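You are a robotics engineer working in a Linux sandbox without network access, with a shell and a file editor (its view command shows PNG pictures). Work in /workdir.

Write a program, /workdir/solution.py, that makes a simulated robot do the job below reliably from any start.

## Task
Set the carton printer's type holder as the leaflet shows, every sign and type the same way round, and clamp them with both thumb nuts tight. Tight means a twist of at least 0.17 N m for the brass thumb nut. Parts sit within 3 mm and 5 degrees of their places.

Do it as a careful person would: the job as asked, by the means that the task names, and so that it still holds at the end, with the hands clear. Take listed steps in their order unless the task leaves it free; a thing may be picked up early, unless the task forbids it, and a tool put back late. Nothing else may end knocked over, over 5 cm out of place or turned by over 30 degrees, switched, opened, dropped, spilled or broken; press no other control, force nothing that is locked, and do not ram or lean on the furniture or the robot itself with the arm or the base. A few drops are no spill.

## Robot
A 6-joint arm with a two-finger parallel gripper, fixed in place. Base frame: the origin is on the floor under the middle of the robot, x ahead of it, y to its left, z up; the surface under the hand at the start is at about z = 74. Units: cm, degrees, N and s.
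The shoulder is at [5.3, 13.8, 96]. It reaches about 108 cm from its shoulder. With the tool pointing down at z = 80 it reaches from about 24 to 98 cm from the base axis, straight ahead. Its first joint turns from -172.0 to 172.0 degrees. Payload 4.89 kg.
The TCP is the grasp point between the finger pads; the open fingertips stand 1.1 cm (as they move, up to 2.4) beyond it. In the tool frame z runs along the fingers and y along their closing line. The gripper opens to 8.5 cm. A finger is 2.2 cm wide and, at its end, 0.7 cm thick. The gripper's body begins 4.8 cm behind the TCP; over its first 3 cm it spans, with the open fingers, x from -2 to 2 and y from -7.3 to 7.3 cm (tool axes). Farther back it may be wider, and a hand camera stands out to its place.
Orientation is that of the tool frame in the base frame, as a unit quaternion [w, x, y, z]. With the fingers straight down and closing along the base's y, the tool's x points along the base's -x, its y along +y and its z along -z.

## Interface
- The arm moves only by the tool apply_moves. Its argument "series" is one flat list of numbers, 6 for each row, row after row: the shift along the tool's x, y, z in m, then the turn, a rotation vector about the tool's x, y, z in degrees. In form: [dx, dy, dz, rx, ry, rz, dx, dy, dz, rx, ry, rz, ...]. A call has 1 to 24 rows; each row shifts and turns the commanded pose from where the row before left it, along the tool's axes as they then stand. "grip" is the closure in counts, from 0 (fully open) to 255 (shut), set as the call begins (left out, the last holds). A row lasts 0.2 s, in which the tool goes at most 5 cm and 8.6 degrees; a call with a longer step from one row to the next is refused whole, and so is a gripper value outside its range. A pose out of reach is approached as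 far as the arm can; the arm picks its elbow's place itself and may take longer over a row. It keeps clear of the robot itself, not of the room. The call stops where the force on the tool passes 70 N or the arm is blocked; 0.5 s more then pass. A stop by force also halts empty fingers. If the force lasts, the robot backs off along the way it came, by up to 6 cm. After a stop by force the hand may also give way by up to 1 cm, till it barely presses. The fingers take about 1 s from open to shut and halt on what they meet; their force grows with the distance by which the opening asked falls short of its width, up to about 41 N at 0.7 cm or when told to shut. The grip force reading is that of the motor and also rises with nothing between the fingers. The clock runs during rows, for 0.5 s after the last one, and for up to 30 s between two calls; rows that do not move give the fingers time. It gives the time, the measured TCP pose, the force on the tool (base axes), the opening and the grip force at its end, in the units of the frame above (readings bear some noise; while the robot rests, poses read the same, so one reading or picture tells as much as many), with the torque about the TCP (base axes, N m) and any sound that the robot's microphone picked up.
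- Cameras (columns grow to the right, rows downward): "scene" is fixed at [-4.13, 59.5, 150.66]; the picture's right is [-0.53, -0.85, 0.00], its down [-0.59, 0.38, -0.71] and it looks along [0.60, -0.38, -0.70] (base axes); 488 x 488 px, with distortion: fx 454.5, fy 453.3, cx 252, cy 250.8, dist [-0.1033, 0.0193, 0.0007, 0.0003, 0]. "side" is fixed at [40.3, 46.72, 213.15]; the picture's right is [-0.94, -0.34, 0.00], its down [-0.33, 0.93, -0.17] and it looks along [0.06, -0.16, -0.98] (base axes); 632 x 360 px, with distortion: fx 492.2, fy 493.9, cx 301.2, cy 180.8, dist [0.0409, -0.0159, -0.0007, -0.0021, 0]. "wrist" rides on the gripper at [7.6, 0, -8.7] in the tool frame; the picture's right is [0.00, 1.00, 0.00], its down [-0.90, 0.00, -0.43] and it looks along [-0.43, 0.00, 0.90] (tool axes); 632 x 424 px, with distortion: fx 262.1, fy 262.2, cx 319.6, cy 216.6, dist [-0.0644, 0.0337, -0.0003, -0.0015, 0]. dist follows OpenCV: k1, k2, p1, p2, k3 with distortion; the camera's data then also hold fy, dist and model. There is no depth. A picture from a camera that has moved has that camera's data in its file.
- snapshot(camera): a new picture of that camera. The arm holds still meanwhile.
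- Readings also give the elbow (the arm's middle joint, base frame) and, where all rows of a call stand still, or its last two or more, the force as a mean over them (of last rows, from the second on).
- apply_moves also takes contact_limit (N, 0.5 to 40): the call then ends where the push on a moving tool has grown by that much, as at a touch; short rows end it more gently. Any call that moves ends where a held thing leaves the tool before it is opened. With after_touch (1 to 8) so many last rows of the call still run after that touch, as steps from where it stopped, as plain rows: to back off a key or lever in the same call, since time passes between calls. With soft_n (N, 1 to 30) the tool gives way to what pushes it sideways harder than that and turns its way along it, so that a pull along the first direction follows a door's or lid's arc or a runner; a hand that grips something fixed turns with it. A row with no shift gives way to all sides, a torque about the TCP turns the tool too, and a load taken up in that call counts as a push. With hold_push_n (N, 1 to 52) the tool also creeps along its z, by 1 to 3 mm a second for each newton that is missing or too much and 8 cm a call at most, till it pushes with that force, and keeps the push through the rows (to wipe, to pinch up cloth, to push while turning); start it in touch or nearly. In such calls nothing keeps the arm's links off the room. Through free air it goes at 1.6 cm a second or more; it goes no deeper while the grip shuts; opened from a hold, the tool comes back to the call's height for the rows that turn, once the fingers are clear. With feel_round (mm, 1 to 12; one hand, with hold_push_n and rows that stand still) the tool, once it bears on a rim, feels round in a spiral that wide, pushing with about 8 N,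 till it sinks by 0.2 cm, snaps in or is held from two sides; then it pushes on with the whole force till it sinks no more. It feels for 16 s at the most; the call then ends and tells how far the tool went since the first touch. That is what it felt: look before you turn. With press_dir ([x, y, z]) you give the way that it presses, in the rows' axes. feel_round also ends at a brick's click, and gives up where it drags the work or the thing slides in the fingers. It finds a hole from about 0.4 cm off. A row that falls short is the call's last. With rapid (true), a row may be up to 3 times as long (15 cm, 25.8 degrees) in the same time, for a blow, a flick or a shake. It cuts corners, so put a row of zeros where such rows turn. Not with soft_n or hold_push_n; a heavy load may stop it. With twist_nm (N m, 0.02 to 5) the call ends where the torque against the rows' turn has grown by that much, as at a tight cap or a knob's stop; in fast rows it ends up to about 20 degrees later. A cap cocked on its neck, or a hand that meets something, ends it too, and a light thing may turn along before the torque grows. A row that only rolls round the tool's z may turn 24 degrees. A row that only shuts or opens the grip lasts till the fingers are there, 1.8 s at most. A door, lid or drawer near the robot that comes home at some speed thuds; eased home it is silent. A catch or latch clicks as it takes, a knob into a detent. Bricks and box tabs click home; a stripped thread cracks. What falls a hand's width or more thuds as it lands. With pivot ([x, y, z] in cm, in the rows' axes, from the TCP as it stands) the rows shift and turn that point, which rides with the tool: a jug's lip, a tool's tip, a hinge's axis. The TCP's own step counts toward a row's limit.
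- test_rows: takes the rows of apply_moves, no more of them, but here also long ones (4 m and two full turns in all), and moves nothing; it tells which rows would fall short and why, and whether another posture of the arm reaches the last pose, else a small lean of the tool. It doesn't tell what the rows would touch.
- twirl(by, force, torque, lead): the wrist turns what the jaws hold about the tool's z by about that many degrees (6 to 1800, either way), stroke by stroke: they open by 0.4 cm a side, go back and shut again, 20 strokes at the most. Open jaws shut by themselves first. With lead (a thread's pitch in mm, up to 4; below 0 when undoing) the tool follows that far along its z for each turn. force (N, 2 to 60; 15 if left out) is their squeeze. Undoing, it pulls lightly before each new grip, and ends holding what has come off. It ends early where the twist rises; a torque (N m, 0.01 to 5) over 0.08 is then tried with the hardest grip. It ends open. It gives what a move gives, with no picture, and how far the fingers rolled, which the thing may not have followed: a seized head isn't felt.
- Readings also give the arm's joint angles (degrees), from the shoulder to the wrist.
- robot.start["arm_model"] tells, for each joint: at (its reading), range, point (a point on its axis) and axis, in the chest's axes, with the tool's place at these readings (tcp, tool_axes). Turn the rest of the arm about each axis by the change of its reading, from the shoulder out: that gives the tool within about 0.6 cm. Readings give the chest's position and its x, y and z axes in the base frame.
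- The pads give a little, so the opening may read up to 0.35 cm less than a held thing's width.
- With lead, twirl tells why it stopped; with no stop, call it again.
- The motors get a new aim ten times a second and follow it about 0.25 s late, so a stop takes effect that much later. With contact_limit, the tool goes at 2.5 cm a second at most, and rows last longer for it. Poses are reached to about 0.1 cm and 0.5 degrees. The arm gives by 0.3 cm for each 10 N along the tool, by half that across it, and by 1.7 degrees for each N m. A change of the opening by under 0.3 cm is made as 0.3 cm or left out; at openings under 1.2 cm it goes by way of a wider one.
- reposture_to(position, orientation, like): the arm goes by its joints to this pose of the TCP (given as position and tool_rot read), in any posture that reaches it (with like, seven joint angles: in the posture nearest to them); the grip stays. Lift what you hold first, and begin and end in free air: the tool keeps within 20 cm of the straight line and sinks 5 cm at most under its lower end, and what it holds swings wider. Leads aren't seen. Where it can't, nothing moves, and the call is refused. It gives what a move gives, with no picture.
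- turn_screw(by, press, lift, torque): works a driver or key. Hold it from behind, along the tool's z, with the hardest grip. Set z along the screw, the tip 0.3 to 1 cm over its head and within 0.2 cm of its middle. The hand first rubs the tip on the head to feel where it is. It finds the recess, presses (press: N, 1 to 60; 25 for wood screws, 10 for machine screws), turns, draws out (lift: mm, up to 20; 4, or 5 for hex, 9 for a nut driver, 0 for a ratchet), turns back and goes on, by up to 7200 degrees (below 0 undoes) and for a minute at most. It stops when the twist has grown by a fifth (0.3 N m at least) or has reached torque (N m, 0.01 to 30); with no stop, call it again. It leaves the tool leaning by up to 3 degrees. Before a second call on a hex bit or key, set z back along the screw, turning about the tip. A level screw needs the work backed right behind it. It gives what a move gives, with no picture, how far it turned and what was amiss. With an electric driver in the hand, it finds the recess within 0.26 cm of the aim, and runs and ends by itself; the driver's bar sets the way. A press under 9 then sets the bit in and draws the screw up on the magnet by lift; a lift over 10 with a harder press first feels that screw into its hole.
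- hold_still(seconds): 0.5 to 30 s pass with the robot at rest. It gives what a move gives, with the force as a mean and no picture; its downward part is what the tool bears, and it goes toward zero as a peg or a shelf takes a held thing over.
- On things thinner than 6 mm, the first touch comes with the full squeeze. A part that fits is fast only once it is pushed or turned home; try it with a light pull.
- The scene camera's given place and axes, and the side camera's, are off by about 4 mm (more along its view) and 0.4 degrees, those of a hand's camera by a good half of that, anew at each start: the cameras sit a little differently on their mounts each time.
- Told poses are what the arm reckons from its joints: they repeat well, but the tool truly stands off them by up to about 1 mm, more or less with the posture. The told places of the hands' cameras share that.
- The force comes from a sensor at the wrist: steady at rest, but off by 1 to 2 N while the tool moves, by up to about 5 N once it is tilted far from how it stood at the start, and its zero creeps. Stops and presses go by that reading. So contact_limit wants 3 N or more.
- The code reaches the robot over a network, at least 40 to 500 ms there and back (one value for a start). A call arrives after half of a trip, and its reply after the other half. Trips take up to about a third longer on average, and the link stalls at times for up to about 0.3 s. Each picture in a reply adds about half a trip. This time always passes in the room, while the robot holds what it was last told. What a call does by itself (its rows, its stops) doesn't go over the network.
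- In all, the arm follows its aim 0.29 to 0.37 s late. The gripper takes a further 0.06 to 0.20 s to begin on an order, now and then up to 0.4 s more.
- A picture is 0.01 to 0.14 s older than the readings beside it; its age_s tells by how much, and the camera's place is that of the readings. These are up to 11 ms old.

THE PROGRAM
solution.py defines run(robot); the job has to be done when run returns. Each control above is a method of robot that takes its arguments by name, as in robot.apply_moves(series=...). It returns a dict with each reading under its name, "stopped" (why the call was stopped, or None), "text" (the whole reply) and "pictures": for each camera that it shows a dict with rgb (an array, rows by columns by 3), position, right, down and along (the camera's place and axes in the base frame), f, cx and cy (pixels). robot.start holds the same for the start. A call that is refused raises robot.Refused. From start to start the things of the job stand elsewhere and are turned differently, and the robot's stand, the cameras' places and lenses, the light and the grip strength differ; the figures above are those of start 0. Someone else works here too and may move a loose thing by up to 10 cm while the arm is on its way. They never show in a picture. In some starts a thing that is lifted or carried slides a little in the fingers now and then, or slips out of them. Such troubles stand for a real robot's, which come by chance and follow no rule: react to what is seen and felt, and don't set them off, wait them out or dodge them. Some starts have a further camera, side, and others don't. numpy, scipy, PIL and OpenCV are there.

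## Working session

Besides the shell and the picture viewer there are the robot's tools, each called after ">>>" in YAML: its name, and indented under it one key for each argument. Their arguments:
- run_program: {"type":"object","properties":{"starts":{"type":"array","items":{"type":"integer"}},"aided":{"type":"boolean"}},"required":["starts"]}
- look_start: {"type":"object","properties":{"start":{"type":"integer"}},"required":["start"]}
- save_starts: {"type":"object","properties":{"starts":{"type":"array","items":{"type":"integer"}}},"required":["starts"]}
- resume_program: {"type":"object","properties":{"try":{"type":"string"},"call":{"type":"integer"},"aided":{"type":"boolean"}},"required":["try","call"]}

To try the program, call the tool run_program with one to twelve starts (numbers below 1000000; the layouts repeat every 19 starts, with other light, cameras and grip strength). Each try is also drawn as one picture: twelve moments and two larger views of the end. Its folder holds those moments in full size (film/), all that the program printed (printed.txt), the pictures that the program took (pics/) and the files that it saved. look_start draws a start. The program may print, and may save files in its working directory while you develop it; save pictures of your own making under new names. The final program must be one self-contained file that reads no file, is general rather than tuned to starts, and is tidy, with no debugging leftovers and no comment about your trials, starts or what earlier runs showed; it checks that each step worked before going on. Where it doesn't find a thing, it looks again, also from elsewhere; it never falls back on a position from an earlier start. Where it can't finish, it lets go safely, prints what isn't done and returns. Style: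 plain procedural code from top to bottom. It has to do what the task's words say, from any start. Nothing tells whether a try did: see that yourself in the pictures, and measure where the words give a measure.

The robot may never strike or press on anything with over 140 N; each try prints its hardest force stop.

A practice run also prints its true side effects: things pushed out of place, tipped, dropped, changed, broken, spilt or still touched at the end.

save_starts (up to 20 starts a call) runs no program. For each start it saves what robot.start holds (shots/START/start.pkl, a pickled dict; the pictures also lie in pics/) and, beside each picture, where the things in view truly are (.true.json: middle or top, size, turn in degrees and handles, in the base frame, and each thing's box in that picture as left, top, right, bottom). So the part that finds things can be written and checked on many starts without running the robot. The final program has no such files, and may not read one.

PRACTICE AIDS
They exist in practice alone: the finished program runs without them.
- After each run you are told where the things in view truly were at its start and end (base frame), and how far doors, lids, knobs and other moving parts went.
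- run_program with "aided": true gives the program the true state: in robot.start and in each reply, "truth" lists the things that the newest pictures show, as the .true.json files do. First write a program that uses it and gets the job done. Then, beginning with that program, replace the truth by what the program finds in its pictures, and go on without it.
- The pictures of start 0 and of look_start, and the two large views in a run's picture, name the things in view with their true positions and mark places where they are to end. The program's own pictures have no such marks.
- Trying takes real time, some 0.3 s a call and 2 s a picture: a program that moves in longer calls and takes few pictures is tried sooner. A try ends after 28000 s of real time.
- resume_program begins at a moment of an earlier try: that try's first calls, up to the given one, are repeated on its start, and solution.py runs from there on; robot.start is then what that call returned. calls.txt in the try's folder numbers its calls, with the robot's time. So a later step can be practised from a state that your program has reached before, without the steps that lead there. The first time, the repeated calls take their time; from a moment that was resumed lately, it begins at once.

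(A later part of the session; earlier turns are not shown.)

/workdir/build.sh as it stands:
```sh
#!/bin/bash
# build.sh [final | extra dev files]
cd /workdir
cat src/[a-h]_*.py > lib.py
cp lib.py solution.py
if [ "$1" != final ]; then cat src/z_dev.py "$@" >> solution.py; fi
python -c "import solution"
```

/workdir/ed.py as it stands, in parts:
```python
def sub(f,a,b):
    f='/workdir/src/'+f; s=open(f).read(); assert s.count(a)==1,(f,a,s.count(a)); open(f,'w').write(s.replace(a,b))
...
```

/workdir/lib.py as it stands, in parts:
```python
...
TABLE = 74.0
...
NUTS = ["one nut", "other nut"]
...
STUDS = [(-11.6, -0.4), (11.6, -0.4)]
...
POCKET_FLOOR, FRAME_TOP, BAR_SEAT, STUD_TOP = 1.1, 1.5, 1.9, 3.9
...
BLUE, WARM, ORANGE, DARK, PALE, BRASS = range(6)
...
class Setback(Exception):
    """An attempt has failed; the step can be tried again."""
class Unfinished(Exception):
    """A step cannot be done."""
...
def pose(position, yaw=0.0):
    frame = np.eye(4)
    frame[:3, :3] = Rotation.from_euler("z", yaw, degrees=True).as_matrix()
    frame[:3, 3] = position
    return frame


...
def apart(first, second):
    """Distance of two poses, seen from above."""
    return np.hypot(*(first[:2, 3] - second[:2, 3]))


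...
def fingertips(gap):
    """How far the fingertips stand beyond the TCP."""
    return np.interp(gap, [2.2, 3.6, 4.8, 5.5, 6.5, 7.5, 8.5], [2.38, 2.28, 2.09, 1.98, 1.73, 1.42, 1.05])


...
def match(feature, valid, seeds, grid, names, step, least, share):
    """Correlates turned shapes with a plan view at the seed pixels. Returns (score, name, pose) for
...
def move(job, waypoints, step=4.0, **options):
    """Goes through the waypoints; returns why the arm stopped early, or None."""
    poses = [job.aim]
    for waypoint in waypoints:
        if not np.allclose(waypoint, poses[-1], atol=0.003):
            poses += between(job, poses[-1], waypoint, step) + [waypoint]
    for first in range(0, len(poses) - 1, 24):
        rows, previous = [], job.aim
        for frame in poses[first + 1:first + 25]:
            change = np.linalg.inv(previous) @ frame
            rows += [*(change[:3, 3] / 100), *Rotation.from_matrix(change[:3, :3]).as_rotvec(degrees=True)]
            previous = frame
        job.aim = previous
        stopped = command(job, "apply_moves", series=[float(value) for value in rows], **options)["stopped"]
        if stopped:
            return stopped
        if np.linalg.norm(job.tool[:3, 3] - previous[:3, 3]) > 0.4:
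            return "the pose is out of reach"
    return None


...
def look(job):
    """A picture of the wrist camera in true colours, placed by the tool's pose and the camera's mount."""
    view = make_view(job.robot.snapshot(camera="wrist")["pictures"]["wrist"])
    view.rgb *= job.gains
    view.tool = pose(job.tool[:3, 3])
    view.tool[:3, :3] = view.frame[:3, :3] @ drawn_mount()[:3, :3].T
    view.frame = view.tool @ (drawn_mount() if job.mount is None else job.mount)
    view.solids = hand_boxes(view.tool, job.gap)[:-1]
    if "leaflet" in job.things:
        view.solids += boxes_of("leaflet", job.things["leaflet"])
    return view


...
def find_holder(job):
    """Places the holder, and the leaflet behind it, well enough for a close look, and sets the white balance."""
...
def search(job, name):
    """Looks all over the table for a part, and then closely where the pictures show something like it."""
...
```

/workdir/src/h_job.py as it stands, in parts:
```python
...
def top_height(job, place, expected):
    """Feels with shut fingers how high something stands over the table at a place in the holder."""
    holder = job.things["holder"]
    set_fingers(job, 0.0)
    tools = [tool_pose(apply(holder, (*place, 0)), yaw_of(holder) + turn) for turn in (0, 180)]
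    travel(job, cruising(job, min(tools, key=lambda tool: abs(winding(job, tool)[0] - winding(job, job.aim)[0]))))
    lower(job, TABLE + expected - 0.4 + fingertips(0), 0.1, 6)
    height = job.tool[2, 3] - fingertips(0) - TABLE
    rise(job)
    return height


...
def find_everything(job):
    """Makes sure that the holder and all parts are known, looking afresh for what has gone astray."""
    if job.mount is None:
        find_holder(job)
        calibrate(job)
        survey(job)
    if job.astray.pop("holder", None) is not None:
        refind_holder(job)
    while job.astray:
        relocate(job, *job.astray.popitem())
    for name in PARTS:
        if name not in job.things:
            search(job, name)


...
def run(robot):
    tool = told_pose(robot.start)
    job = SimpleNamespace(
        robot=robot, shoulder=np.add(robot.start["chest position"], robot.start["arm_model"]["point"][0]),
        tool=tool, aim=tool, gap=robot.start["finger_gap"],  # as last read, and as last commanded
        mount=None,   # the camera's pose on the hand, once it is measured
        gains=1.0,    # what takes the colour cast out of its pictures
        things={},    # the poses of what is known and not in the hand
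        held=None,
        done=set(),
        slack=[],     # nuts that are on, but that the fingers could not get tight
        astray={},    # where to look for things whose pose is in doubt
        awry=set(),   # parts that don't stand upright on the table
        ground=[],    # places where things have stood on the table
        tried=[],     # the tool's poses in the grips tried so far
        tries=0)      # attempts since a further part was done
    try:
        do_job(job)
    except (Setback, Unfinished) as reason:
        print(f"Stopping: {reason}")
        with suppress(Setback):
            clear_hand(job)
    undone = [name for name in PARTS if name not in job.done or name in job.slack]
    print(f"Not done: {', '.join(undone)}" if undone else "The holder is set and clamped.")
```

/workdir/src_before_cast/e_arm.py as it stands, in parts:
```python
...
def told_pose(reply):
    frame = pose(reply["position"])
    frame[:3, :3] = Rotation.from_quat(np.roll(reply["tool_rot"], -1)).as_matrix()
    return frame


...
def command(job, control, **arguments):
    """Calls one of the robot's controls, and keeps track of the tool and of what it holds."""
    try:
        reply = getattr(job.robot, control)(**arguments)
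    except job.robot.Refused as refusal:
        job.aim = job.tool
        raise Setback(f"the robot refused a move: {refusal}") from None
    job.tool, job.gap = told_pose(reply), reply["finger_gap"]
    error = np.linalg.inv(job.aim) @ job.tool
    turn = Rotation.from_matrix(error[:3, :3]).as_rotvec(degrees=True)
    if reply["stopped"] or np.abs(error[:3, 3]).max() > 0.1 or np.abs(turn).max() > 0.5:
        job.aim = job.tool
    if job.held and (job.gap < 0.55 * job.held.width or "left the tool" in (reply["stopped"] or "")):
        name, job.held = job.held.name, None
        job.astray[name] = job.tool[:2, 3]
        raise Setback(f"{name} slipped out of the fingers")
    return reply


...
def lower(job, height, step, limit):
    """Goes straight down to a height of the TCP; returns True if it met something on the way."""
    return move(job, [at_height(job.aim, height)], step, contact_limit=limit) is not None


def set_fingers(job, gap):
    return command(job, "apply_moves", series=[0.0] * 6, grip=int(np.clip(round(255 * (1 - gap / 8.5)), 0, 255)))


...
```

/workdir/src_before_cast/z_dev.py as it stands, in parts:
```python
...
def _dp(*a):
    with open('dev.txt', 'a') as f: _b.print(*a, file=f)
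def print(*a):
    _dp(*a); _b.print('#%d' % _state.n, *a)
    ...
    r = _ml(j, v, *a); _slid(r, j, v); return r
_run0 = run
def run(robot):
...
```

>>> run_program:
  starts: [111,112,113,114,115,116]

```text
start 111: the program ran to its end; ended at 1135 s after 348 calls; force stops 0; side effects: none; picture: runs/029_start111/film.png
truly, at the start (base frame, cm): type holder middle [53.0, 24.1, 76.0], turned -49.0 degrees; arrows block middle [24.3, 25.1, 75.5], turned -39.0 degrees; glass block middle [32.5, 30.4, 75.5], turned -12.0 degrees; umbrella block middle [37.9, 54.6, 75.5], turned -162.0 degrees; letter ar type middle [66.0, 5.7, 75.5], turned -120.0 degrees; figure four type middle [72.8, 9.8, 75.5], turned -120.0 degrees; figure seven type middle [77.3, 0.7, 75.5], turned -16.0 degrees; letter ef type middle [31.6, 18.5, 75.5], turned 37.0 degrees; figure two type middle [42.0, 5.3, 75.5], turned 167.0 degrees; clamp bar middle [49.0, 9.1, 74.9], turned -39.0 degrees; brass thumb nut middle [35.7, 37.3, 74.7], turned -134.0 degrees; brass thumb nut middle [67.6, 29.7, 74.7], turned -156.0 degrees; letter tee type middle [59.4, -4.2, 75.5], turned -45.0 degrees
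truly, at the end (base frame, cm): type holder middle [53.0, 24.1, 76.0], turned -49.0 degrees; arrows block middle [59.0, 22.1, 76.6], turned -49.0 degrees; glass block middle [55.4, 26.3, 76.6], turned -49.0 degrees; umbrella block middle [51.8, 30.3, 76.6], turned -48.0 degrees; letter ar type middle [54.5, 16.9, 76.6], turned -48.0 degrees; figure four type middle [52.5, 19.4, 76.6], turned -49.0 degrees; figure seven type middle [50.3, 21.8, 76.6], turned -49.0 degrees; letter ef type middle [48.1, 24.2, 76.6], turned -49.0 degrees; figure two type middle [46.1, 26.6, 76.6], turned -49.0 degrees; clamp bar middle [52.7, 23.8, 76.9], turned -49.0 degrees; brass thumb nut middle [45.1, 32.6, 77.4], turned 4.0 degrees; brass thumb nut middle [60.4, 15.2, 77.4], turned -115.0 degrees; leaflet middle [77.6, 40.9, 87.3], turned -41.0 degrees; letter tee type middle [59.4, -4.2, 75.5], turned -45.0 degrees
other nut withstands 0.26 N m
the fingers did not close on one nut as they should
one nut withstands 0.26 N m
The holder is set and clamped.

start 112: the program ran to its end; ended at 1111 s after 430 calls; force stops 0; side effects: none; picture: runs/029_start112/film.png
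truly, at the start (base frame, cm): type holder middle [67.8, 22.3, 76.0], turned -55.0 degrees; arrows block middle [43.8, 58.3, 75.5], turned 88.0 degrees; glass block middle [46.6, 35.5, 75.5], turned 91.0 degrees; umbrella block middle [51.6, 52.2, 75.5], turned -143.0 degrees; letter ar type middle [66.3, -12.8, 75.5], turned -145.0 degrees; figure four type middle [93.8, 8.3, 75.5], turned -96.0 degrees; figure seven type middle [82.8, -13.5, 75.5], turned 178.0 degrees; letter ef type middle [39.0, 29.2, 75.5], turned 105.0 degrees; figure two type middle [79.5, -3.0, 75.5], turned 71.0 degrees; clamp bar middle [54.5, 9.3, 74.9], turned -48.0 degrees; brass thumb nut middle [43.2, 44.5, 74.7], turned -68.0 degrees; brass thumb nut middle [46.0, 9.1, 74.7], turned 116.0 degrees
truly, at the end (base frame, cm): type holder middle [67.8, 22.3, 76.0], turned -55.0 degrees; arrows block middle [48.3, 34.2, 75.5], turned -55.0 degrees; glass block middle [55.7, 39.4, 75.5], turned 35.0 degrees; umbrella block middle [82.3, 6.8, 75.5], turned -145.0 degrees; letter ar type middle [66.3, -12.8, 75.5], turned -145.0 degrees; figure four type middle [93.8, 8.3, 75.5], turned -96.0 degrees; figure seven type middle [82.8, -13.5, 75.5], turned 178.0 degrees; letter ef type middle [39.0, 29.2, 75.5], turned 105.0 degrees; figure two type middle [79.5, -3.0, 75.5], turned 71.0 degrees; clamp bar middle [54.5, 9.3, 74.9], turned -48.0 degrees; brass thumb nut middle [43.2, 44.5, 74.7], turned -68.0 degrees; brass thumb nut middle [46.0, 9.1, 74.7], turned 116.0 degrees; leaflet middle [81.4, 41.2, 87.3], turned -46.0 degrees; letter tee type middle [66.5, -4.2, 75.5], turned -45.0 degrees
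umbrella has not gone home in its pocket
umbrella has not gone home in its pocket
umbrella has not gone home in its pocket
glass has not gone home in its pocket
glass has not gone home in its pocket
arrows has not gone home in its pocket
arrows has not gone home in its pocket
arrows has not gone home in its pocket
Stopping: 16 attempts in a row got no further
Not done: umbrella, glass, arrows, 2, F, 7, 4, R, bar, one nut, other nut

start 113: the program ran to its end; ended at 1144 s after 399 calls; force stops 0; side effects: none; picture: runs/029_start113/film.png
truly, at the start (base frame, cm): type holder middle [73.1, 30.5, 76.0], turned -50.0 degrees; arrows block middle [53.3, 42.1, 75.5], turned 150.0 degrees; glass block middle [39.1, 39.7, 75.5], turned -166.0 degrees; umbrella block middle [66.5, 65.3, 75.5], turned 36.0 degrees; letter ar type middle [94.9, 6.1, 75.5], turned 17.0 degrees; figure four type middle [69.6, -3.4, 75.5], turned -59.0 degrees; figure seven type middle [97.9, 14.3, 75.5], turned 99.0 degrees; letter ef type middle [47.5, 49.2, 75.5], turned -44.0 degrees; figure two type middle [82.8, 3.9, 75.5], turned -137.0 degrees; clamp bar middle [62.2, 17.8, 74.9], turned 132.0 degrees; brass thumb nut middle [45.9, 31.9, 74.7], turned -166.0 degrees; brass thumb nut middle [60.9, 11.5, 74.7], turned 77.0 degrees; letter tee type middle [73.5, 2.8, 75.5], turned -45.0 degrees
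truly, at the end (base frame, cm): type holder middle [73.0, 30.4, 76.0], turned -50.0 degrees; arrows block middle [79.0, 28.4, 76.6], turned -50.0 degrees; glass block middle [75.5, 32.5, 76.6], turned -50.0 degrees; umbrella block middle [72.1, 36.6, 76.6], turned -50.0 degrees; letter ar type middle [74.3, 23.2, 76.6], turned -50.0 degrees; figure four type middle [72.3, 25.6, 76.6], turned -50.0 degrees; figure seven type middle [70.3, 28.2, 76.6], turned -50.0 degrees; letter ef type middle [68.2, 30.6, 76.6], turned -51.0 degrees; figure two type middle [66.3, 33.1, 76.6], turned -50.0 degrees; clamp bar middle [72.8, 30.2, 76.9], turned 130.0 degrees; brass thumb nut middle [80.1, 21.3, 77.4], turned 172.0 degrees; brass thumb nut middle [65.3, 39.1, 77.4], turned -127.0 degrees; leaflet middle [90.3, 48.8, 87.3], turned -45.0 degrees; letter tee type middle [73.5, 2.8, 75.5], turned -45.0 degrees
the fingers met something on their way down to arrows
umbrella lay awkwardly and is taken afresh from a free place
7 lay awkwardly and is taken afresh from a free place
one nut withstands 0.31 N m
other nut withstands 0.30 N m
The holder is set and clamped.

start 114: the program ran to its end; ended at 936 s after 337 calls; force stops 0; side effects: none; picture: runs/029_start114/film.png
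truly, at the start (base frame, cm): type holder middle [58.4, 29.2, 76.0], turned -57.0 degrees; arrows block middle [28.5, 38.6, 75.5], turned -85.0 degrees; glass block middle [29.8, 27.7, 75.5], turned 136.0 degrees; umbrella block middle [41.5, 57.9, 75.5], turned 48.0 degrees; letter ar type middle [74.8, 11.4, 75.5], turned -156.0 degrees; figure four type middle [72.4, -3.7, 75.5], turned -102.0 degrees; figure seven type middle [82.5, 12.7, 75.5], turned 61.0 degrees; letter ef type middle [43.6, 42.2, 75.5], turned 106.0 degrees; figure two type middle [49.3, 5.5, 75.5], turned -78.0 degrees; clamp bar middle [45.4, 21.9, 74.9], turned -51.0 degrees; brass thumb nut middle [45.3, 10.4, 74.7], turned 98.0 degrees; brass thumb nut middle [42.9, 15.5, 74.7], turned -102.0 degrees
truly, at the end (base frame, cm): type holder middle [58.4, 29.2, 76.0], turned -57.0 degrees; arrows block middle [64.0, 26.4, 76.6], turned -57.0 degrees; glass block middle [61.1, 30.9, 76.6], turned -57.0 degrees; umbrella block middle [58.2, 35.5, 76.6], turned -57.0 degrees; letter ar type middle [58.9, 21.9, 76.6], turned -57.0 degrees; figure four type middle [57.1, 24.6, 76.6], turned -57.0 degrees; figure seven type middle [55.4, 27.3, 76.6], turned -57.0 degrees; letter ef type middle [53.7, 29.9, 76.6], turned -57.0 degrees; figure two type middle [51.9, 32.6, 76.6], turned -57.0 degrees; clamp bar middle [58.2, 29.0, 76.9], turned -57.0 degrees; brass thumb nut middle [64.4, 19.3, 77.4], turned 77.0 degrees; brass thumb nut middle [51.8, 38.8, 77.4], turned 50.0 degrees; leaflet middle [73.8, 51.3, 87.3], turned -51.0 degrees; letter tee type middle [59.4, 2.8, 75.5], turned -45.0 degrees
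one nut withstands 0.24 N m
other nut withstands 0.22 N m
The holder is set and clamped.

start 115: the program ran to its end; ended at 833 s after 297 calls; force stops 0; side effects: none; picture: runs/029_start115/film.png
truly, at the start (base frame, cm): type holder middle [61.0, 25.1, 76.0], turned -47.0 degrees; arrows block middle [26.1, 38.0, 75.5], turned 77.0 degrees; glass block middle [45.6, 39.9, 75.5], turned 10.0 degrees; umbrella block middle [31.5, 51.4, 75.5], turned 141.0 degrees; letter ar type middle [74.5, -11.6, 75.5], turned -121.0 degrees; figure four type middle [80.7, 7.7, 75.5], turned -155.0 degrees; figure seven type middle [72.7, 5.1, 75.5], turned 53.0 degrees; letter ef type middle [37.9, 37.2, 75.5], turned -33.0 degrees; figure two type middle [82.2, 16.2, 75.5], turned -125.0 degrees; clamp bar middle [47.1, 17.7, 74.9], turned -45.0 degrees; brass thumb nut middle [57.0, 44.4, 74.7], turned 92.0 degrees; brass thumb nut middle [68.8, 33.4, 74.7], turned 37.0 degrees; letter tee type middle [62.9, -0.7, 75.5], turned -45.0 degrees
truly, at the end (base frame, cm): type holder middle [61.0, 25.0, 76.0], turned -47.0 degrees; arrows block middle [67.1, 23.3, 76.6], turned -46.0 degrees; glass block middle [63.4, 27.2, 76.6], turned -46.0 degrees; umbrella block middle [59.6, 31.2, 76.6], turned -46.0 degrees; letter ar type middle [62.8, 18.0, 76.6], turned -47.0 degrees; figure four type middle [60.6, 20.3, 76.6], turned -47.0 degrees; figure seven type middle [58.4, 22.6, 76.6], turned -46.0 degrees; letter ef type middle [56.2, 24.9, 76.6], turned -47.0 degrees; figure two type middle [54.0, 27.2, 76.6], turned -46.0 degrees; clamp bar middle [60.8, 24.8, 76.9], turned -46.0 degrees; brass thumb nut middle [68.7, 16.4, 77.4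], turned -10.0 degrees; brass thumb nut middle [52.8, 33.2, 77.4], turned -7.0 degrees; leaflet middle [78.2, 46.8, 87.3], turned -35.0 degrees; letter tee type middle [62.9, -0.7, 75.5], turned -45.0 degrees
one nut withstands 0.39 N m
other nut withstands 0.38 N m
The holder is set and clamped.

start 116: the program ran to its end; ended at 1183 s after 376 calls; force stops 0; side effects: none; picture: runs/029_start116/film.png
truly, at the start (base frame, cm): type holder middle [70.0, 34.3, 76.0], turned -46.0 degrees; arrows block middle [37.0, 41.0, 75.5], turned -84.0 degrees; glass block middle [50.3, 47.3, 75.5], turned -175.0 degrees; umbrella block middle [44.5, 62.6, 75.5], turned 54.0 degrees; letter ar type middle [96.7, 16.3, 75.5], turned 150.0 degrees; figure four type middle [94.9, 8.6, 75.5], turned 3.0 degrees; figure seven type middle [73.8, 3.5, 75.5], turned 132.0 degrees; letter ef type middle [45.2, 52.8, 75.5], turned 117.0 degrees; figure two type middle [53.0, 17.1, 75.5], turned -62.0 degrees; clamp bar middle [60.5, 26.7, 74.9], turned 126.0 degrees; brass thumb nut middle [89.5, 25.0, 74.7], turned 36.0 degrees; brass thumb nut middle [79.0, 14.5, 74.7], turned -67.0 degrees; letter tee type middle [70.0, 6.4, 75.5], turned -45.0 degrees
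truly, at the end (base frame, cm): type holder middle [70.0, 34.3, 76.0], turned -46.0 degrees; arrows block middle [76.0, 32.6, 76.6], turned -47.0 degrees; glass block middle [72.3, 36.5, 76.6], turned -46.0 degrees; umbrella block middle [68.6, 40.4, 76.6], turned -46.0 degrees; letter ar type middle [71.8, 27.2, 76.6], turned -47.0 degrees; figure four type middle [69.6, 29.5, 76.6], turned -46.0 degrees; figure seven type middle [67.4, 31.8, 76.6], turned -46.0 degrees; letter ef type middle [65.2, 34.1, 76.6], turned -46.0 degrees; figure two type middle [63.1, 36.4, 76.6], turned -47.0 degrees; clamp bar middle [69.8, 34.0, 76.9], turned 134.0 degrees; brass thumb nut middle [77.7, 25.6, 77.4], turned -103.0 degrees; brass thumb nut middle [61.7, 42.4, 77.4], turned -113.0 degrees; leaflet middle [91.0, 43.8, 87.3], turned -46.0 degrees; letter tee type middle [70.0, 6.4, 75.5], turned -45.0 degrees
R lay awkwardly and is taken afresh from a free place
R slipped out of the fingers
one nut withstands 0.39 N m
other nut withstands 0.30 N m
The holder is set and clamped.
```

```bash
cd /workdir; sed -n '17,50p' runs/029_start112/calls.txt | sed 's/apply_moves/m/; s/snapshot/SNAP/' | tr '\n' ';'; ls runs/029_start112/pics | grep png | head -30 | tr '\n' ' '; ./build.sh; cat src/x_resume.py | head -30
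```

```text
17 44.8 s m;18 45.1 s SNAP;19 49.0 s m;20 51.4 s m;21 51.7 s SNAP;22 54.4 s m;23 57.4 s m;24 59.7 s m;25 60.1 s SNAP;26 62.2 s m;27 66.3 s m;28 66.6 s SNAP;29 68.3 s m;30 70.9 s m;31 71.1 s SNAP;32 74.9 s m;33 76.4 s m;34 77.9 s m;35 79.3 s m;36 79.6 s SNAP;37 81.8 s m;38 83.2 s m;39 87.1 s m;40 88.4 s m;41 90.0 s m;42 92.3 s m;43 94.3 s m;44 94.6 s SNAP;45 98.4 s m;46 98.7 s SNAP;47 102.4 s m;48 102.7 s SNAP;49 106.5 s m;50 106.7 s SNAP;000_scene.png 000_side.png 000_wrist.png 001_scene.png 005_wrist.png 008_wrist.png 010_wrist.png 013_wrist.png 015_wrist.png 019_wrist.png 022_wrist.png 025_wrist.png 029_wrist.png 034_wrist.png 038_wrist.png 041_wrist.png 047_wrist.png 058_wrist.png 061_wrist.png 063_wrist.png 066_wrist.png 083_wrist.png 086_wrist.png 088_wrist.png 090_wrist.png 094_wrist.png 099_wrist.png 102_wrist.png 106_wrist.png 113_wrist.png 
import re as _re
_dj = do_job
def do_job(job):
    if job.robot.start['clock'] > 5:
        line = [l for l in open('/workdir/runs/%s/dev.txt' % RES_RUN) if l.startswith(' calibrate')][0] if 0 else RES_CAL
        a, b, h, l = [np.array(x.split(), float) for x in _re.findall(r'\[([^\]]*)\]', line)[:4]]
        yh, yl = map(float, _re.findall(r' y(-?[\d.]+)', line))
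        job.mount = drawn_mount() @ nudge((0, 0, 0, *b)); job.mount[:3, 3] = a
        H = job.things['holder'] = pose(h, yh); job.things['leaflet'] = H @ pose(l, yl)
        for n in POCKETS: job.things[n] = H @ pocket_pose(n)
        job.things['bar'] = H @ pose((0, -0.4, BAR_SEAT)); job.things['other nut'] = H @ pose((*STUDS[0], 2.7))
        job.done = {*POCKETS, 'bar', 'other nut'}; job.things['T'] = pose((59.4, 9.9, 74), -45)
        job.ground = [apply(H, (x, y, 0))[:2] for x in (-25, 25) for y in (-16, 3)]
        job.astray['one nut'] = job.tool[:2, 3]
    _dj(job)
def screw_down(job):
    set_fingers(job, 3.5); return 0.3
_th = top_height
def top_height(job, place, expected):
    return expected if tuple(place) in STUDS else _th(job, place, expected)
RES_CAL = ' calibrate [ 7.39 -0.14 -8.75] [-0.11 -0.15 -0.03] [60.39 38.82 74.  ] y-46.6 l0.0 leaflet [-0.54 12.38 -0.12] y6.0 l0.0'
```

View /workdir/runs/029_start112/film.png

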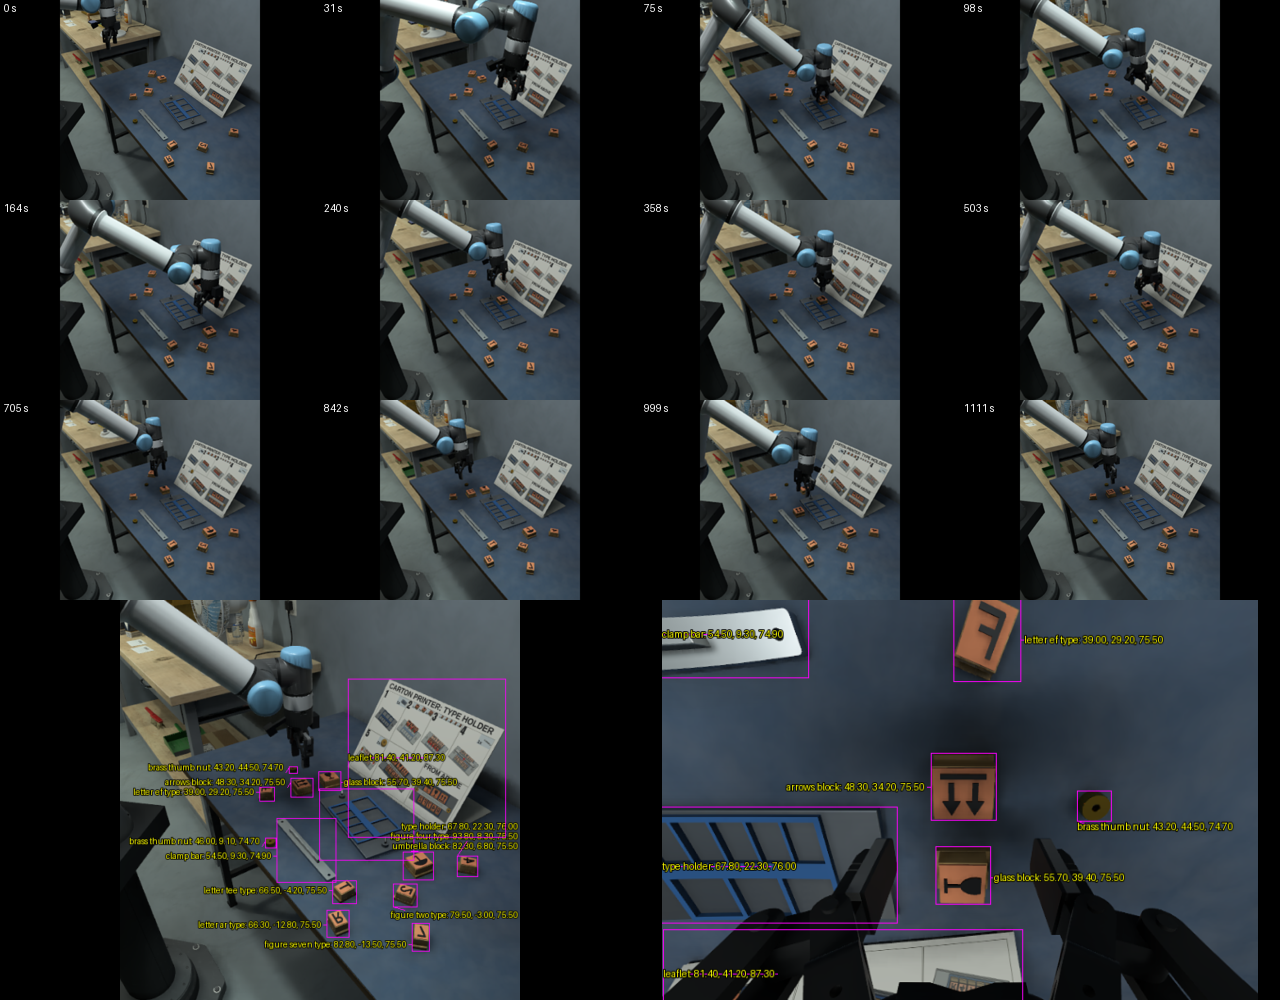

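```bash
cd /workdir && for d in runs/019* runs/021* runs/022* runs/023* runs/024*; do echo -n "${d:5}: "; grep '^ top_height' $d/dev.txt | awk '{printf "%s ",$2}'; echo; done; cat > src/x_stop.py <<'E'

_sf = stands_flat
def stands_flat(job, name):
    r = _sf(job, name); _sf.__dict__['n'] = _sf.__dict__.get('n', 0) + 1
    if _sf.n >= 2: raise Unfinished('dev stop')
    return True
E
./build.sh src/x_stop.py
```

```text
019_start21: 4.11 4.12 4.12 4.11 4.12 4.12 4.11 4.13 3.82 
019_start24: 4.14 4.14 4.13 4.12 4.11 4.12 4.12 4.12 3.84 
019_start25: 
019_start27: 4.05 4.05 4.07 4.07 4.09 4.06 4.08 4.05 3.78 
019_start29: 4.14 4.14 4.12 4.14 4.11 4.14 4.13 4.15 3.85 
019_start33: 4.04 4.04 4.05 4.05 4.06 4.05 4.05 4.05 3.80 
021_start10: 4.09 4.09 4.08 4.07 4.08 4.09 4.09 4.10 3.78 
021_start14: 4.10 4.10 4.10 4.10 4.10 4.11 4.09 4.10 3.82 
021_start15: 4.09 4.10 4.10 4.08 4.10 4.10 4.11 4.08 
021_start16: 4.10 4.12 4.43 4.10 4.09 4.11 4.09 4.10 4.10 3.81 
021_start17: 4.14 4.11 4.14 4.12 4.12 4.10 4.12 4.11 3.81 
021_start25: 4.12 4.11 4.13 4.14 4.11 4.13 4.10 4.10 3.82 
022_start2: 4.12 4.12 4.11 4.12 4.12 4.10 4.10 4.11 3.82 4.11 4.12 
022_start33: 4.04 4.06 4.06 4.03 4.06 4.06 4.04 4.07 3.77 4.06 4.07 
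022_start40: 4.09 4.08 4.08 4.09 4.08 4.08 4.10 4.08 3.78 4.09 4.09 
022_start41: 4.15 4.15 4.14 4.12 4.12 4.12 4.15 4.15 3.84 4.15 4.15 
022_start42: 4.08 4.05 4.06 4.08 4.09 4.09 4.08 4.08 3.78 4.08 4.09 
022_start43: 4.25 4.23 4.25 4.24 4.23 4.23 4.24 4.25 3.97 4.25 4.26 
023_start44: 4.08 4.10 4.09 4.10 4.09 4.08 4.11 4.08 3.80 4.10 4.08 
023_start45: 4.08 4.08 4.10 4.09 4.09 4.08 4.09 4.09 3.81 4.11 
023_start46: 4.09 4.09 4.11 4.10 4.11 4.12 4.11 4.08 3.80 4.10 
024_start15: 4.10 4.08 4.09 4.09 4.10 4.08 4.09 4.10 3.81 4.10 4.10 
024_start17: 4.12 4.13 4.12 4.14 4.13 4.11 4.11 4.13 3.81 4.13 4.13 
024_start47: 4.09 4.09 4.11 4.11 4.09 4.11 4.09 4.11 3.83 4.14 
024_start48: 4.07 4.10 4.09 4.08 4.09 4.09 4.09 4.08 3.80 4.10 4.10 
```

>>> run_program:
  starts: [112]
  aided: true

```text
start 112: the program ran to its end; ended at 136 s after 63 calls; force stops 0; side effects: none; picture: runs/030_start112/film.png
truly, at the start (base frame, cm): type holder middle [67.8, 22.3, 76.0], turned -55.0 degrees; arrows block middle [43.8, 58.3, 75.5], turned 88.0 degrees; glass block middle [46.6, 35.5, 75.5], turned 91.0 degrees; umbrella block middle [51.6, 52.2, 75.5], turned -143.0 degrees; letter ar type middle [66.3, -12.8, 75.5], turned -145.0 degrees; figure four type middle [93.8, 8.3, 75.5], turned -96.0 degrees; figure seven type middle [82.8, -13.5, 75.5], turned 178.0 degrees; letter ef type middle [39.0, 29.2, 75.5], turned 105.0 degrees; figure two type middle [79.5, -3.0, 75.5], turned 71.0 degrees; clamp bar middle [54.5, 9.3, 74.9], turned -48.0 degrees; brass thumb nut middle [43.2, 44.5, 74.7], turned -68.0 degrees; brass thumb nut middle [46.0, 9.1, 74.7], turned 116.0 degrees
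truly, at the end (base frame, cm): type holder middle [67.8, 22.3, 76.0], turned -55.0 degrees; arrows block middle [43.8, 58.3, 75.5], turned 88.0 degrees; glass block middle [70.4, 24.2, 76.6], turned -55.0 degrees; umbrella block middle [67.3, 28.5, 76.6], turned -54.0 degrees; letter ar type middle [66.3, -12.8, 75.5], turned -145.0 degrees; figure four type middle [93.8, 8.3, 75.5], turned -96.0 degrees; figure seven type middle [82.8, -13.5, 75.5], turned 178.0 degrees; letter ef type middle [39.0, 29.2, 75.5], turned 105.0 degrees; figure two type middle [79.5, -3.0, 75.5], turned 71.0 degrees; clamp bar middle [54.5, 9.3, 74.9], turned -48.0 degrees; brass thumb nut middle [43.2, 44.5, 74.7], turned -68.0 degrees; brass thumb nut middle [46.0, 9.1, 74.7], turned 116.0 degrees; leaflet middle [81.4, 41.2, 87.3], turned -46.0 degrees; letter tee type middle [66.5, -4.2, 75.5], turned -45.0 degrees
#62 Stopping: dev stop
#63 Not done: glass, arrows, 2, F, 7, 4, R, bar, one nut, other nut
#63 real time 165
```

```bash
cd /workdir && grep -v "take_stock\|best_grip" runs/030_start112/dev.txt | cut -c1-210 | sed -n '8,75p'; grep -h calibrate runs/022_start43/dev.txt runs/022_start33/dev.txt
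```

```text
   #8 snap
   #9 20s apply {'series': 13} -> [65.95 24.61 86.46] h-54.7 gap 8.51 F[-0.4, -0.6, -0.2]  
   #10 snap
 calibrate [ 7.35  0.06 -8.2 ] [ 0.09 -0.15 -0.06] [67.88 22.27 74.  ] y-54.6 l0.0 leaflet [-6.66 12.35  0.44] y8.0 l0.0
   #11 25s apply {'series': 14} -> [ 86.77   9.79 103.01] h-144.7 gap 8.51 F[-0.8, -0.1, -0.2]  
   #12 snap
   #13 31s apply {'series': 7} -> [ 70.83  -2.65 103.06] h-144.7 gap 8.51 F[-0.1, 0.2, 0.3]  
   #14 snap
   #15 39s apply {'series': 12} -> [ 45.31  33.24 103.09] h-144.6 gap 8.51 F[-0.3, -0.5, 0.0]  
   #16 snap
   #17 45s apply {'series': 7} -> [ 63.24  46.   103.18] h-144.6 gap 8.51 F[-1.0, -0.2, 0.8]  
   #18 snap
   #19 49s apply {'series': 1, 'grip': 75} -> [ 63.23  45.99 103.19] h-144.6 gap 6.05 F[-1.0, -0.1, 0.8]  
   #20 52s apply {'series': 7} -> [51.59 52.26 84.08] h-143.5 gap 6.05 F[0.5, -0.2, 0.0]  
   #21 snap
   #22 55s apply {'series': 2} -> [51.81 52.29 81.76] h-143.5 gap 6.05 F[-0.2, -0.3, 0.5]  
   #23 58s apply {'series': 10, 'contact_limit': 6} -> [51.67 52.23 77.34] h-143.0 gap 6.05 F[-0.6, -0.5, -0.1]  
   #24 60s apply {'series': 1, 'grip': 255} -> [51.67 52.24 77.37] h-143.0 gap 4.40 F[-0.4, -0.3, 0.1]  
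   #25 snap
 measure_load [-0.05  0.01  3.34] y0.0 l0.0 q0.97 true [([51.6, 52.2, 75.5], -143.0, 0)]
   #26 63s apply {'series': 4} -> [51.69 52.22 82.57] h-143.0 gap 4.40 F[0.0, -0.1, -1.2]  
   #27 67s apply {'series': 16} -> [67.44 28.52 82.65] h-54.4 gap 4.40 F[0.0, 0.0, -0.8]  
   #28 snap
 measure_load [-0.05  0.02  3.32] y0.0 l0.0 q0.97 true [([67.3, 28.6, 80.8], -54.0, 0)]
 follow_holder [ 0.02 -0.03  0.  ] y0.1 l0.0 q0.90
   #29 69s apply {'series': 2} -> [67.41 28.53 82.63] h-54.4 gap 4.40 F[-0.1, -0.1, -0.7]  
   #30 71s apply {'series': 8, 'contact_limit': 5} -> [67.39 28.43 79.19] h-54.4 gap 4.40 F[-0.4, -0.5, -0.2]  
   #31 snap
 measure_load [-0.05  0.01  3.32] y-0.1 l0.0 q0.99 true [([67.3, 28.5, 77.3], -54.0, 0)]
 follow_holder [-0.01 -0.04  0.  ] y0.2 l0.0 q0.66
 underside_height 1.87
   #32 76s apply {'series': 12, 'contact_limit': 5} -> [67.43 28.51 78.48] h-54.4 gap 4.40 F[0.2, 0.1, 0.6] stopped in row 12: the force on the tool changed by as much as was ask 
 underside_height 1.16
 underside_height 1.16
   #33 77s apply {'series': 1, 'grip': 99} -> [67.43 28.51 78.47] h-54.4 gap 5.29 F[0.6, -0.5, 0.2]  
   #34 79s apply {'series': 3} -> [67.42 28.49 81.74] h-54.4 gap 5.29 F[0.0, 0.2, -0.3]  
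   #35 80s apply {'series': 2} -> [67.4  28.48 84.94] h-54.4 gap 5.29 F[-0.1, 0.2, -0.2]  
   #36 snap
 in_pocket umbrella True [0.03 0.02 0.  ] y0.2 l0.0 q1.00 true [([67.3, 28.5, 76.6], -54.0, 0)]
   #37 82s apply {'series': 1, 'grip': 255} -> [67.4  28.48 84.93] h-54.4 gap 0.00 F[-0.1, 0.0, 0.1]  
   #38 84s apply {'series': 2} -> [67.35 28.48 81.69] h-54.4 gap 0.00 F[-0.1, -0.1, -0.3]  
   #39 88s apply {'series': 18, 'contact_limit': 6} -> [67.38 28.49 80.67] h-54.4 gap 0.00 F[-0.5, -0.4, 0.8] stopped in row 15: the force on the tool changed by as much as was ask 
   #40 89s apply {'series': 2} -> [67.34 28.48 81.69] h-54.4 gap 0.00 F[-0.1, 0.0, -0.4]  
 top_height 4.29
   #41 91s apply {'series': 1, 'grip': 75} -> [67.35 28.48 81.69] h-54.4 gap 5.99 F[-0.2, -0.1, -0.4]  
   #42 93s apply {'series': 7} -> [46.55 35.59 83.97] h-89.1 gap 5.99 F[-0.1, -0.5, -0.3]  
   #43 snap
   #44 96s apply {'series': 2} -> [46.72 35.49 81.75] h-89.7 gap 5.99 F[-0.5, -0.6, 0.3]  
   #45 99s apply {'series': 10, 'contact_limit': 6} -> [46.77 35.49 77.33] h-89.7 gap 5.99 F[-0.7, -0.3, 0.5]  
   #46 101s apply {'series': 1, 'grip': 255} -> [46.77 35.49 77.35] h-89.7 gap 4.40 F[-0.3, 0.3, 0.6]  
   #47 snap
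 measure_load [-0.03  0.03  3.33] y179.6 l0.0 q0.97 true [([46.7, 35.5, 75.5], 91.0, 0)]
   #48 104s apply {'series': 4} -> [46.74 35.49 82.69] h-89.7 gap 4.40 F[0.1, -0.2, -0.4]  
   #49 109s apply {'series': 20} -> [70.49 24.01 82.66] h125.1 gap 4.40 F[-0.1, 0.0, -1.0]  
   #50 snap
 measure_load [-0.03  0.02  3.35] y179.6 l0.0 q0.28 true [([70.4, 24.0, 80.8], -55.0, 0)]
 follow_holder [ 0.04 -0.02  0.  ] y-0.1 l0.0 q0.88
   #51 112s apply {'series': 2} -> [70.5  24.1  82.65] h124.7 gap 4.40 F[-0.3, -0.2, 0.0]  
   #52 115s apply {'series': 8, 'contact_limit': 5} -> [70.42 24.12 79.23] h124.7 gap 4.40 F[0.0, -0.6, -0.6]  
   #53 snap
 measure_load [-0.03  0.02  3.34] y179.6 l0.0 q0.12 true [([70.3, 24.1, 77.3], -55.0, 1)]
 follow_holder [ 0.05 -0.03  0.  ] y-0.1 l0.0 q0.67
 underside_height 1.89
   #54 120s apply {'series': 13, 'contact_limit': 5} -> [70.49 24.1  78.53] h124.7 gap 4.40 F[0.1, -0.7, 1.0] stopped in row 12: the force on the tool changed by as much as was ask 
 underside_height 1.19
 underside_height 1.19
   #55 121s apply {'series': 1, 'grip': 99} -> [70.49 24.1  78.53] h124.7 gap 5.29 F[-0.2, -0.4, 0.4]  
   #56 123s apply {'series': 3} -> [70.49 24.12 81.72] h124.7 gap 5.29 F[-0.4, -0.1, -0.3]  
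 calibrate [ 7.67 -0.1  -8.74] [0.2  0.1  0.12] [66.25 22.82 74.  ] y-53.1 l0.0 leaflet [-6.91 14.61 -0.14] y8.1 l0.0
 calibrate [ 7.68  0.01 -9.1 ] [-0.07  0.04  0.04] [63.51 31.74 74.  ] y-50.8 l0.0 leaflet [-5.16 15.89 -0.54] y17.0 l0.0
```

```bash
cd /workdir && cat > aud.py <<'E'
import glob,re,sys,numpy as np,collections
np.set_printoptions(suppress=True,precision=2,linewidth=200)
Q=collections.defaultdict(list)
for d in sorted(sum((glob.glob('runs/'+p+'*') for p in sys.argv[1:]),[])):
    try: L=open(d+'/dev.txt').read().split('\n')
    except OSError: continue
    run=d[5:]; grip=None; ndone=0; add=lambda k,v:Q[k].append((v,run))
    for i,l in enumerate(L):
        m=re.match(r' best_grip (.*?) direct (\d).* w ([\d.]+) open',l)
        if m: grip=(m[1],m[2]=='1',float(m[3])); kind='nut' if 'nut' in m[1] else 'bar' if m[1]=='bar' else 'piece'; closed=False; nu=0
        if grip and "'grip': 255" in l and not closed and 'contact_limit' in L[i-1]:
            closed=True; g=float(re.search(r'gap ([\d.]+)',l)[1])
            if grip[1] and g>0.1 and L[i+1].endswith('snap'): add('gap-width '+kind,g-grip[2])
        if l.startswith(' follow_holder'): add('follow q '+('first' if not ndone else kind),float(l.split(' q')[-1]))
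        if l.startswith(' in_pocket'): 
            m=re.search(r'(True|False) \[([^\]]*)\] y(-?[\d.]+) l[\d.]+ q([\d.]+)',l)
            if m[1]=='True': add('pocket off',np.hypot(*np.array(m[2].split(),float)[:2])); add('pocket yaw',abs(float(m[3]))); add('pocket q',float(m[4]))
        if l.startswith(' top_height'): ndone+=1; add('top '+kind,float(l.split()[1]))
        if l.startswith(' underside_height') and not L[i+1].startswith(' underside') and ("'grip'" in L[i+1] or 'twirl' in L[i+1]): add('underside '+kind,float(l.split()[1]))
        if l.startswith(' twist_withstood'): add('twist',float(l.split()[1]))
        if l.startswith(' AUD'): add(' '.join(l.split()[1:-1]),float(l.split()[-1]))
for k,v in sorted(Q.items()):
    v.sort(); a=np.array([x for x,_ in v]); print('%-22s n%4d'%(k,len(a)),np.percentile(a,[0,2,10,50,90,98,100]),v[0][1],v[-1][1])
E
python aud.py 019 021 022 023 024 030
```

```text
Traceback (most recent call last):
  File "/workdir/aud.py", line 19, in <module>
    if l.startswith(' underside_height') and not L[i+1].startswith(' underside') and ("'grip'" in L[i+1] or 'twirl' in L[i+1]): add('underside '+kind,float(l.split()[1]))
                                                                                                                                                 ^^^^
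NameError: name 'kind' is not defined
```

```bash
cd /workdir && sed -i "s/run=d\[5:\]; grip=None;/run=d[5:]; grip=None; kind='?';/" aud.py && python aud.py 021 022 023 024 030; grep -m3 best_grip runs/022_start2/dev.txt | cut -c1-120
```

```text
follow q bar           n  51 [0.63 0.69 0.75 0.92 0.99 1.   1.  ] 022_start42 024_start47
follow q first         n  41 [0.66 0.7  0.76 0.98 1.   1.   1.  ] 030_start112 024_start47
follow q nut           n 101 [0.52 0.55 0.65 0.82 1.   1.   1.  ] 022_start2 023_start46
follow q piece         n 290 [0.51 0.69 0.8  0.92 0.99 1.   1.  ] 021_start10 024_start17
gap-width bar          n  34 [-0.01 -0.01 -0.01  0.    0.01  0.01  0.01] 021_start15 024_start47
gap-width nut          n  63 [-0.11 -0.11 -0.11 -0.02 -0.02  0.    0.  ] 021_start14 021_start16
gap-width piece        n 181 [-0.02 -0.02 -0.01  0.    0.    0.02  0.04] 021_start16 024_start15
pocket off             n 579 [0.01 0.01 0.02 0.06 0.1  0.13 0.16] 021_start15 022_start42
pocket q               n 579 [0.72 0.98 1.   1.   1.   1.   1.  ] 021_start16 030_start112
pocket yaw             n 579 [0.  0.  0.  0.1 0.5 0.8 1.3] 021_start10 024_start17
top bar                n  18 [3.77 3.77 3.78 3.81 3.83 3.93 3.97] 022_start33 022_start43
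top nut                n  23 [4.06 4.06 4.08 4.1  4.15 4.26 4.26] 022_start33 022_start43
top piece              n 155 [4.03 4.05 4.08 4.1  4.14 4.25 4.43] 022_start33 021_start16
twist                  n  26 [0.2  0.21 0.21 0.32 0.39 0.41 0.41] 022_start2 022_start41
underside bar          n  18 [2.14 2.24 2.44 2.5  2.56 2.57 2.57] 023_start44 022_start40
underside nut          n  42 [3.12 3.16 3.21 3.29 3.35 3.38 3.39] 024_start17 022_start40
underside piece        n 155 [0.97 1.01 1.07 1.12 1.16 1.19 1.21] 023_start44 024_start47
 best_grip umbrella direct 1 tilt 0 roll 0 lean 0 w 4.4 open 6.0 drawback -0.48 room 2.93 tool [44.5  62.59 77.35] y-125
 best_grip umbrella direct 1 tilt 0 roll 0 lean 0 w 4.4 open 6.0 drawback -0.48 room 2.92 tool [44.44 62.65 77.35] y-125
 best_grip glass direct 1 tilt 0 roll 0 lean 0 w 4.4 open 6.0 drawback -0.48 room 1.51 tool [50.31 47.28 77.35] y-175.2 
```

```bash
cd /workdir && export OMP_NUM_THREADS=1 && python - <<'E'
from ed import *
sub('e_arm.py','''job.tool, job.gap = told_pose(reply), reply["finger_gap"]''','''job.tool, job.gap = pose((0, 0, -job.zero)) @ told_pose(reply), reply["finger_gap"]''')
sub('h_job.py','lower(job, TABLE + expected - 0.4 + fingertips(0), 0.1, 6)','lower(job, TABLE + expected - 1.0 + fingertips(0), 0.1, 6)')
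sub('h_job.py','''def stands_flat(job, name):''','''def zero_heights(job):
    """Touches the holder's frame, to learn by how much the heights that the arm tells are off."""
    error = top_height(job, np.mean(STUDS, axis=0), FRAME_TOP) - FRAME_TOP
    set_fingers(job, 8.5)
    if abs(error) > 0.7:
        raise Setback("the holder's frame was not where the fingers felt for it")
    job.zero += error
    job.tool = job.aim = pose((0, 0, -error)) @ job.tool


def stands_flat(job, name):''')
sub('h_job.py','''        find_holder(job)
''','''        find_holder(job)
        zero_heights(job)
''')
sub('h_job.py','''        mount=None, ''','''        zero=0.0,     # by how much the told heights lie over the true ones
        mount=None, ''')
s=open('src/z_dev.py').read()
s=s.replace("_run0 = run","""_rec = []
def _record(name):
    g = globals()[name]
    def f(*a, **k):
        r = g(*a, **k); _rec.append((name, a, r)); del _rec[:-300]; return r
    globals()[name] = f
for _n in ('match', 'fit', 'tally'): _record(_n)
_spot = spot
def spot(job, view, middle, radius):
    _rec.clear(); seen = _spot(job, view, middle, radius)
    for n, f in seen.items():
        if radius == 14 and np.hypot(*(f[:2, 3] - middle)) < 1.5:
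            kind = 'nut' if n in NUTS else 'bar' if n == 'bar' else 'piece'
            for what, a, r in _rec:
                if what == 'match' and (n in a[4] or kind == 'nut' and a[4] == ['nut']):
                    for sc in [sc for sc, _, fr in r if apart(fr, f) < 1.2][:1]: _dp(' AUD hover', kind, 'corr%d' % a[5], '%.2f' % sc)
                if what == 'fit' and r[0] is f and kind != 'bar': _dp(' AUD hover', kind, 'share', '%.2f' % r[1])
                if what == 'tally' and a[2] is f:
                    mix = ORANGE if kind == 'piece' else PALE
                    _dp(' AUD hover', kind, 'outline', '%.2f' % (r[0][mix] / r[1][mix]))
                    if kind == 'bar': _dp(' AUD hover bar holes %d' % r[0][DARK])
    return seen
_ml2 = measure_load
def measure_load(j, v, w):
    _rec.clear()
    try: return _ml2(j, v, w)
    finally: _dp(' AUD load', 'nut' if j.held.name in NUTS else 'bar' if j.held.name == 'bar' else 'piece', 'level' if w[0] else 'upright', '%.2f' % max(r[1] for _, _, r in _rec))
_zh = zero_heights
def zero_heights(j): _zh(j); _dp(' AUD zero %.2f' % j.zero)
_run0 = run""")
open('src/z_dev.py','w').write(s)
s=open('aud.py').read().replace("ndone+=1; add('top '+kind","ndone+=kind!='?'; add('top '+kind"); open('aud.py','w').write(s)
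E
./build.sh
```

```text
(no output)
```

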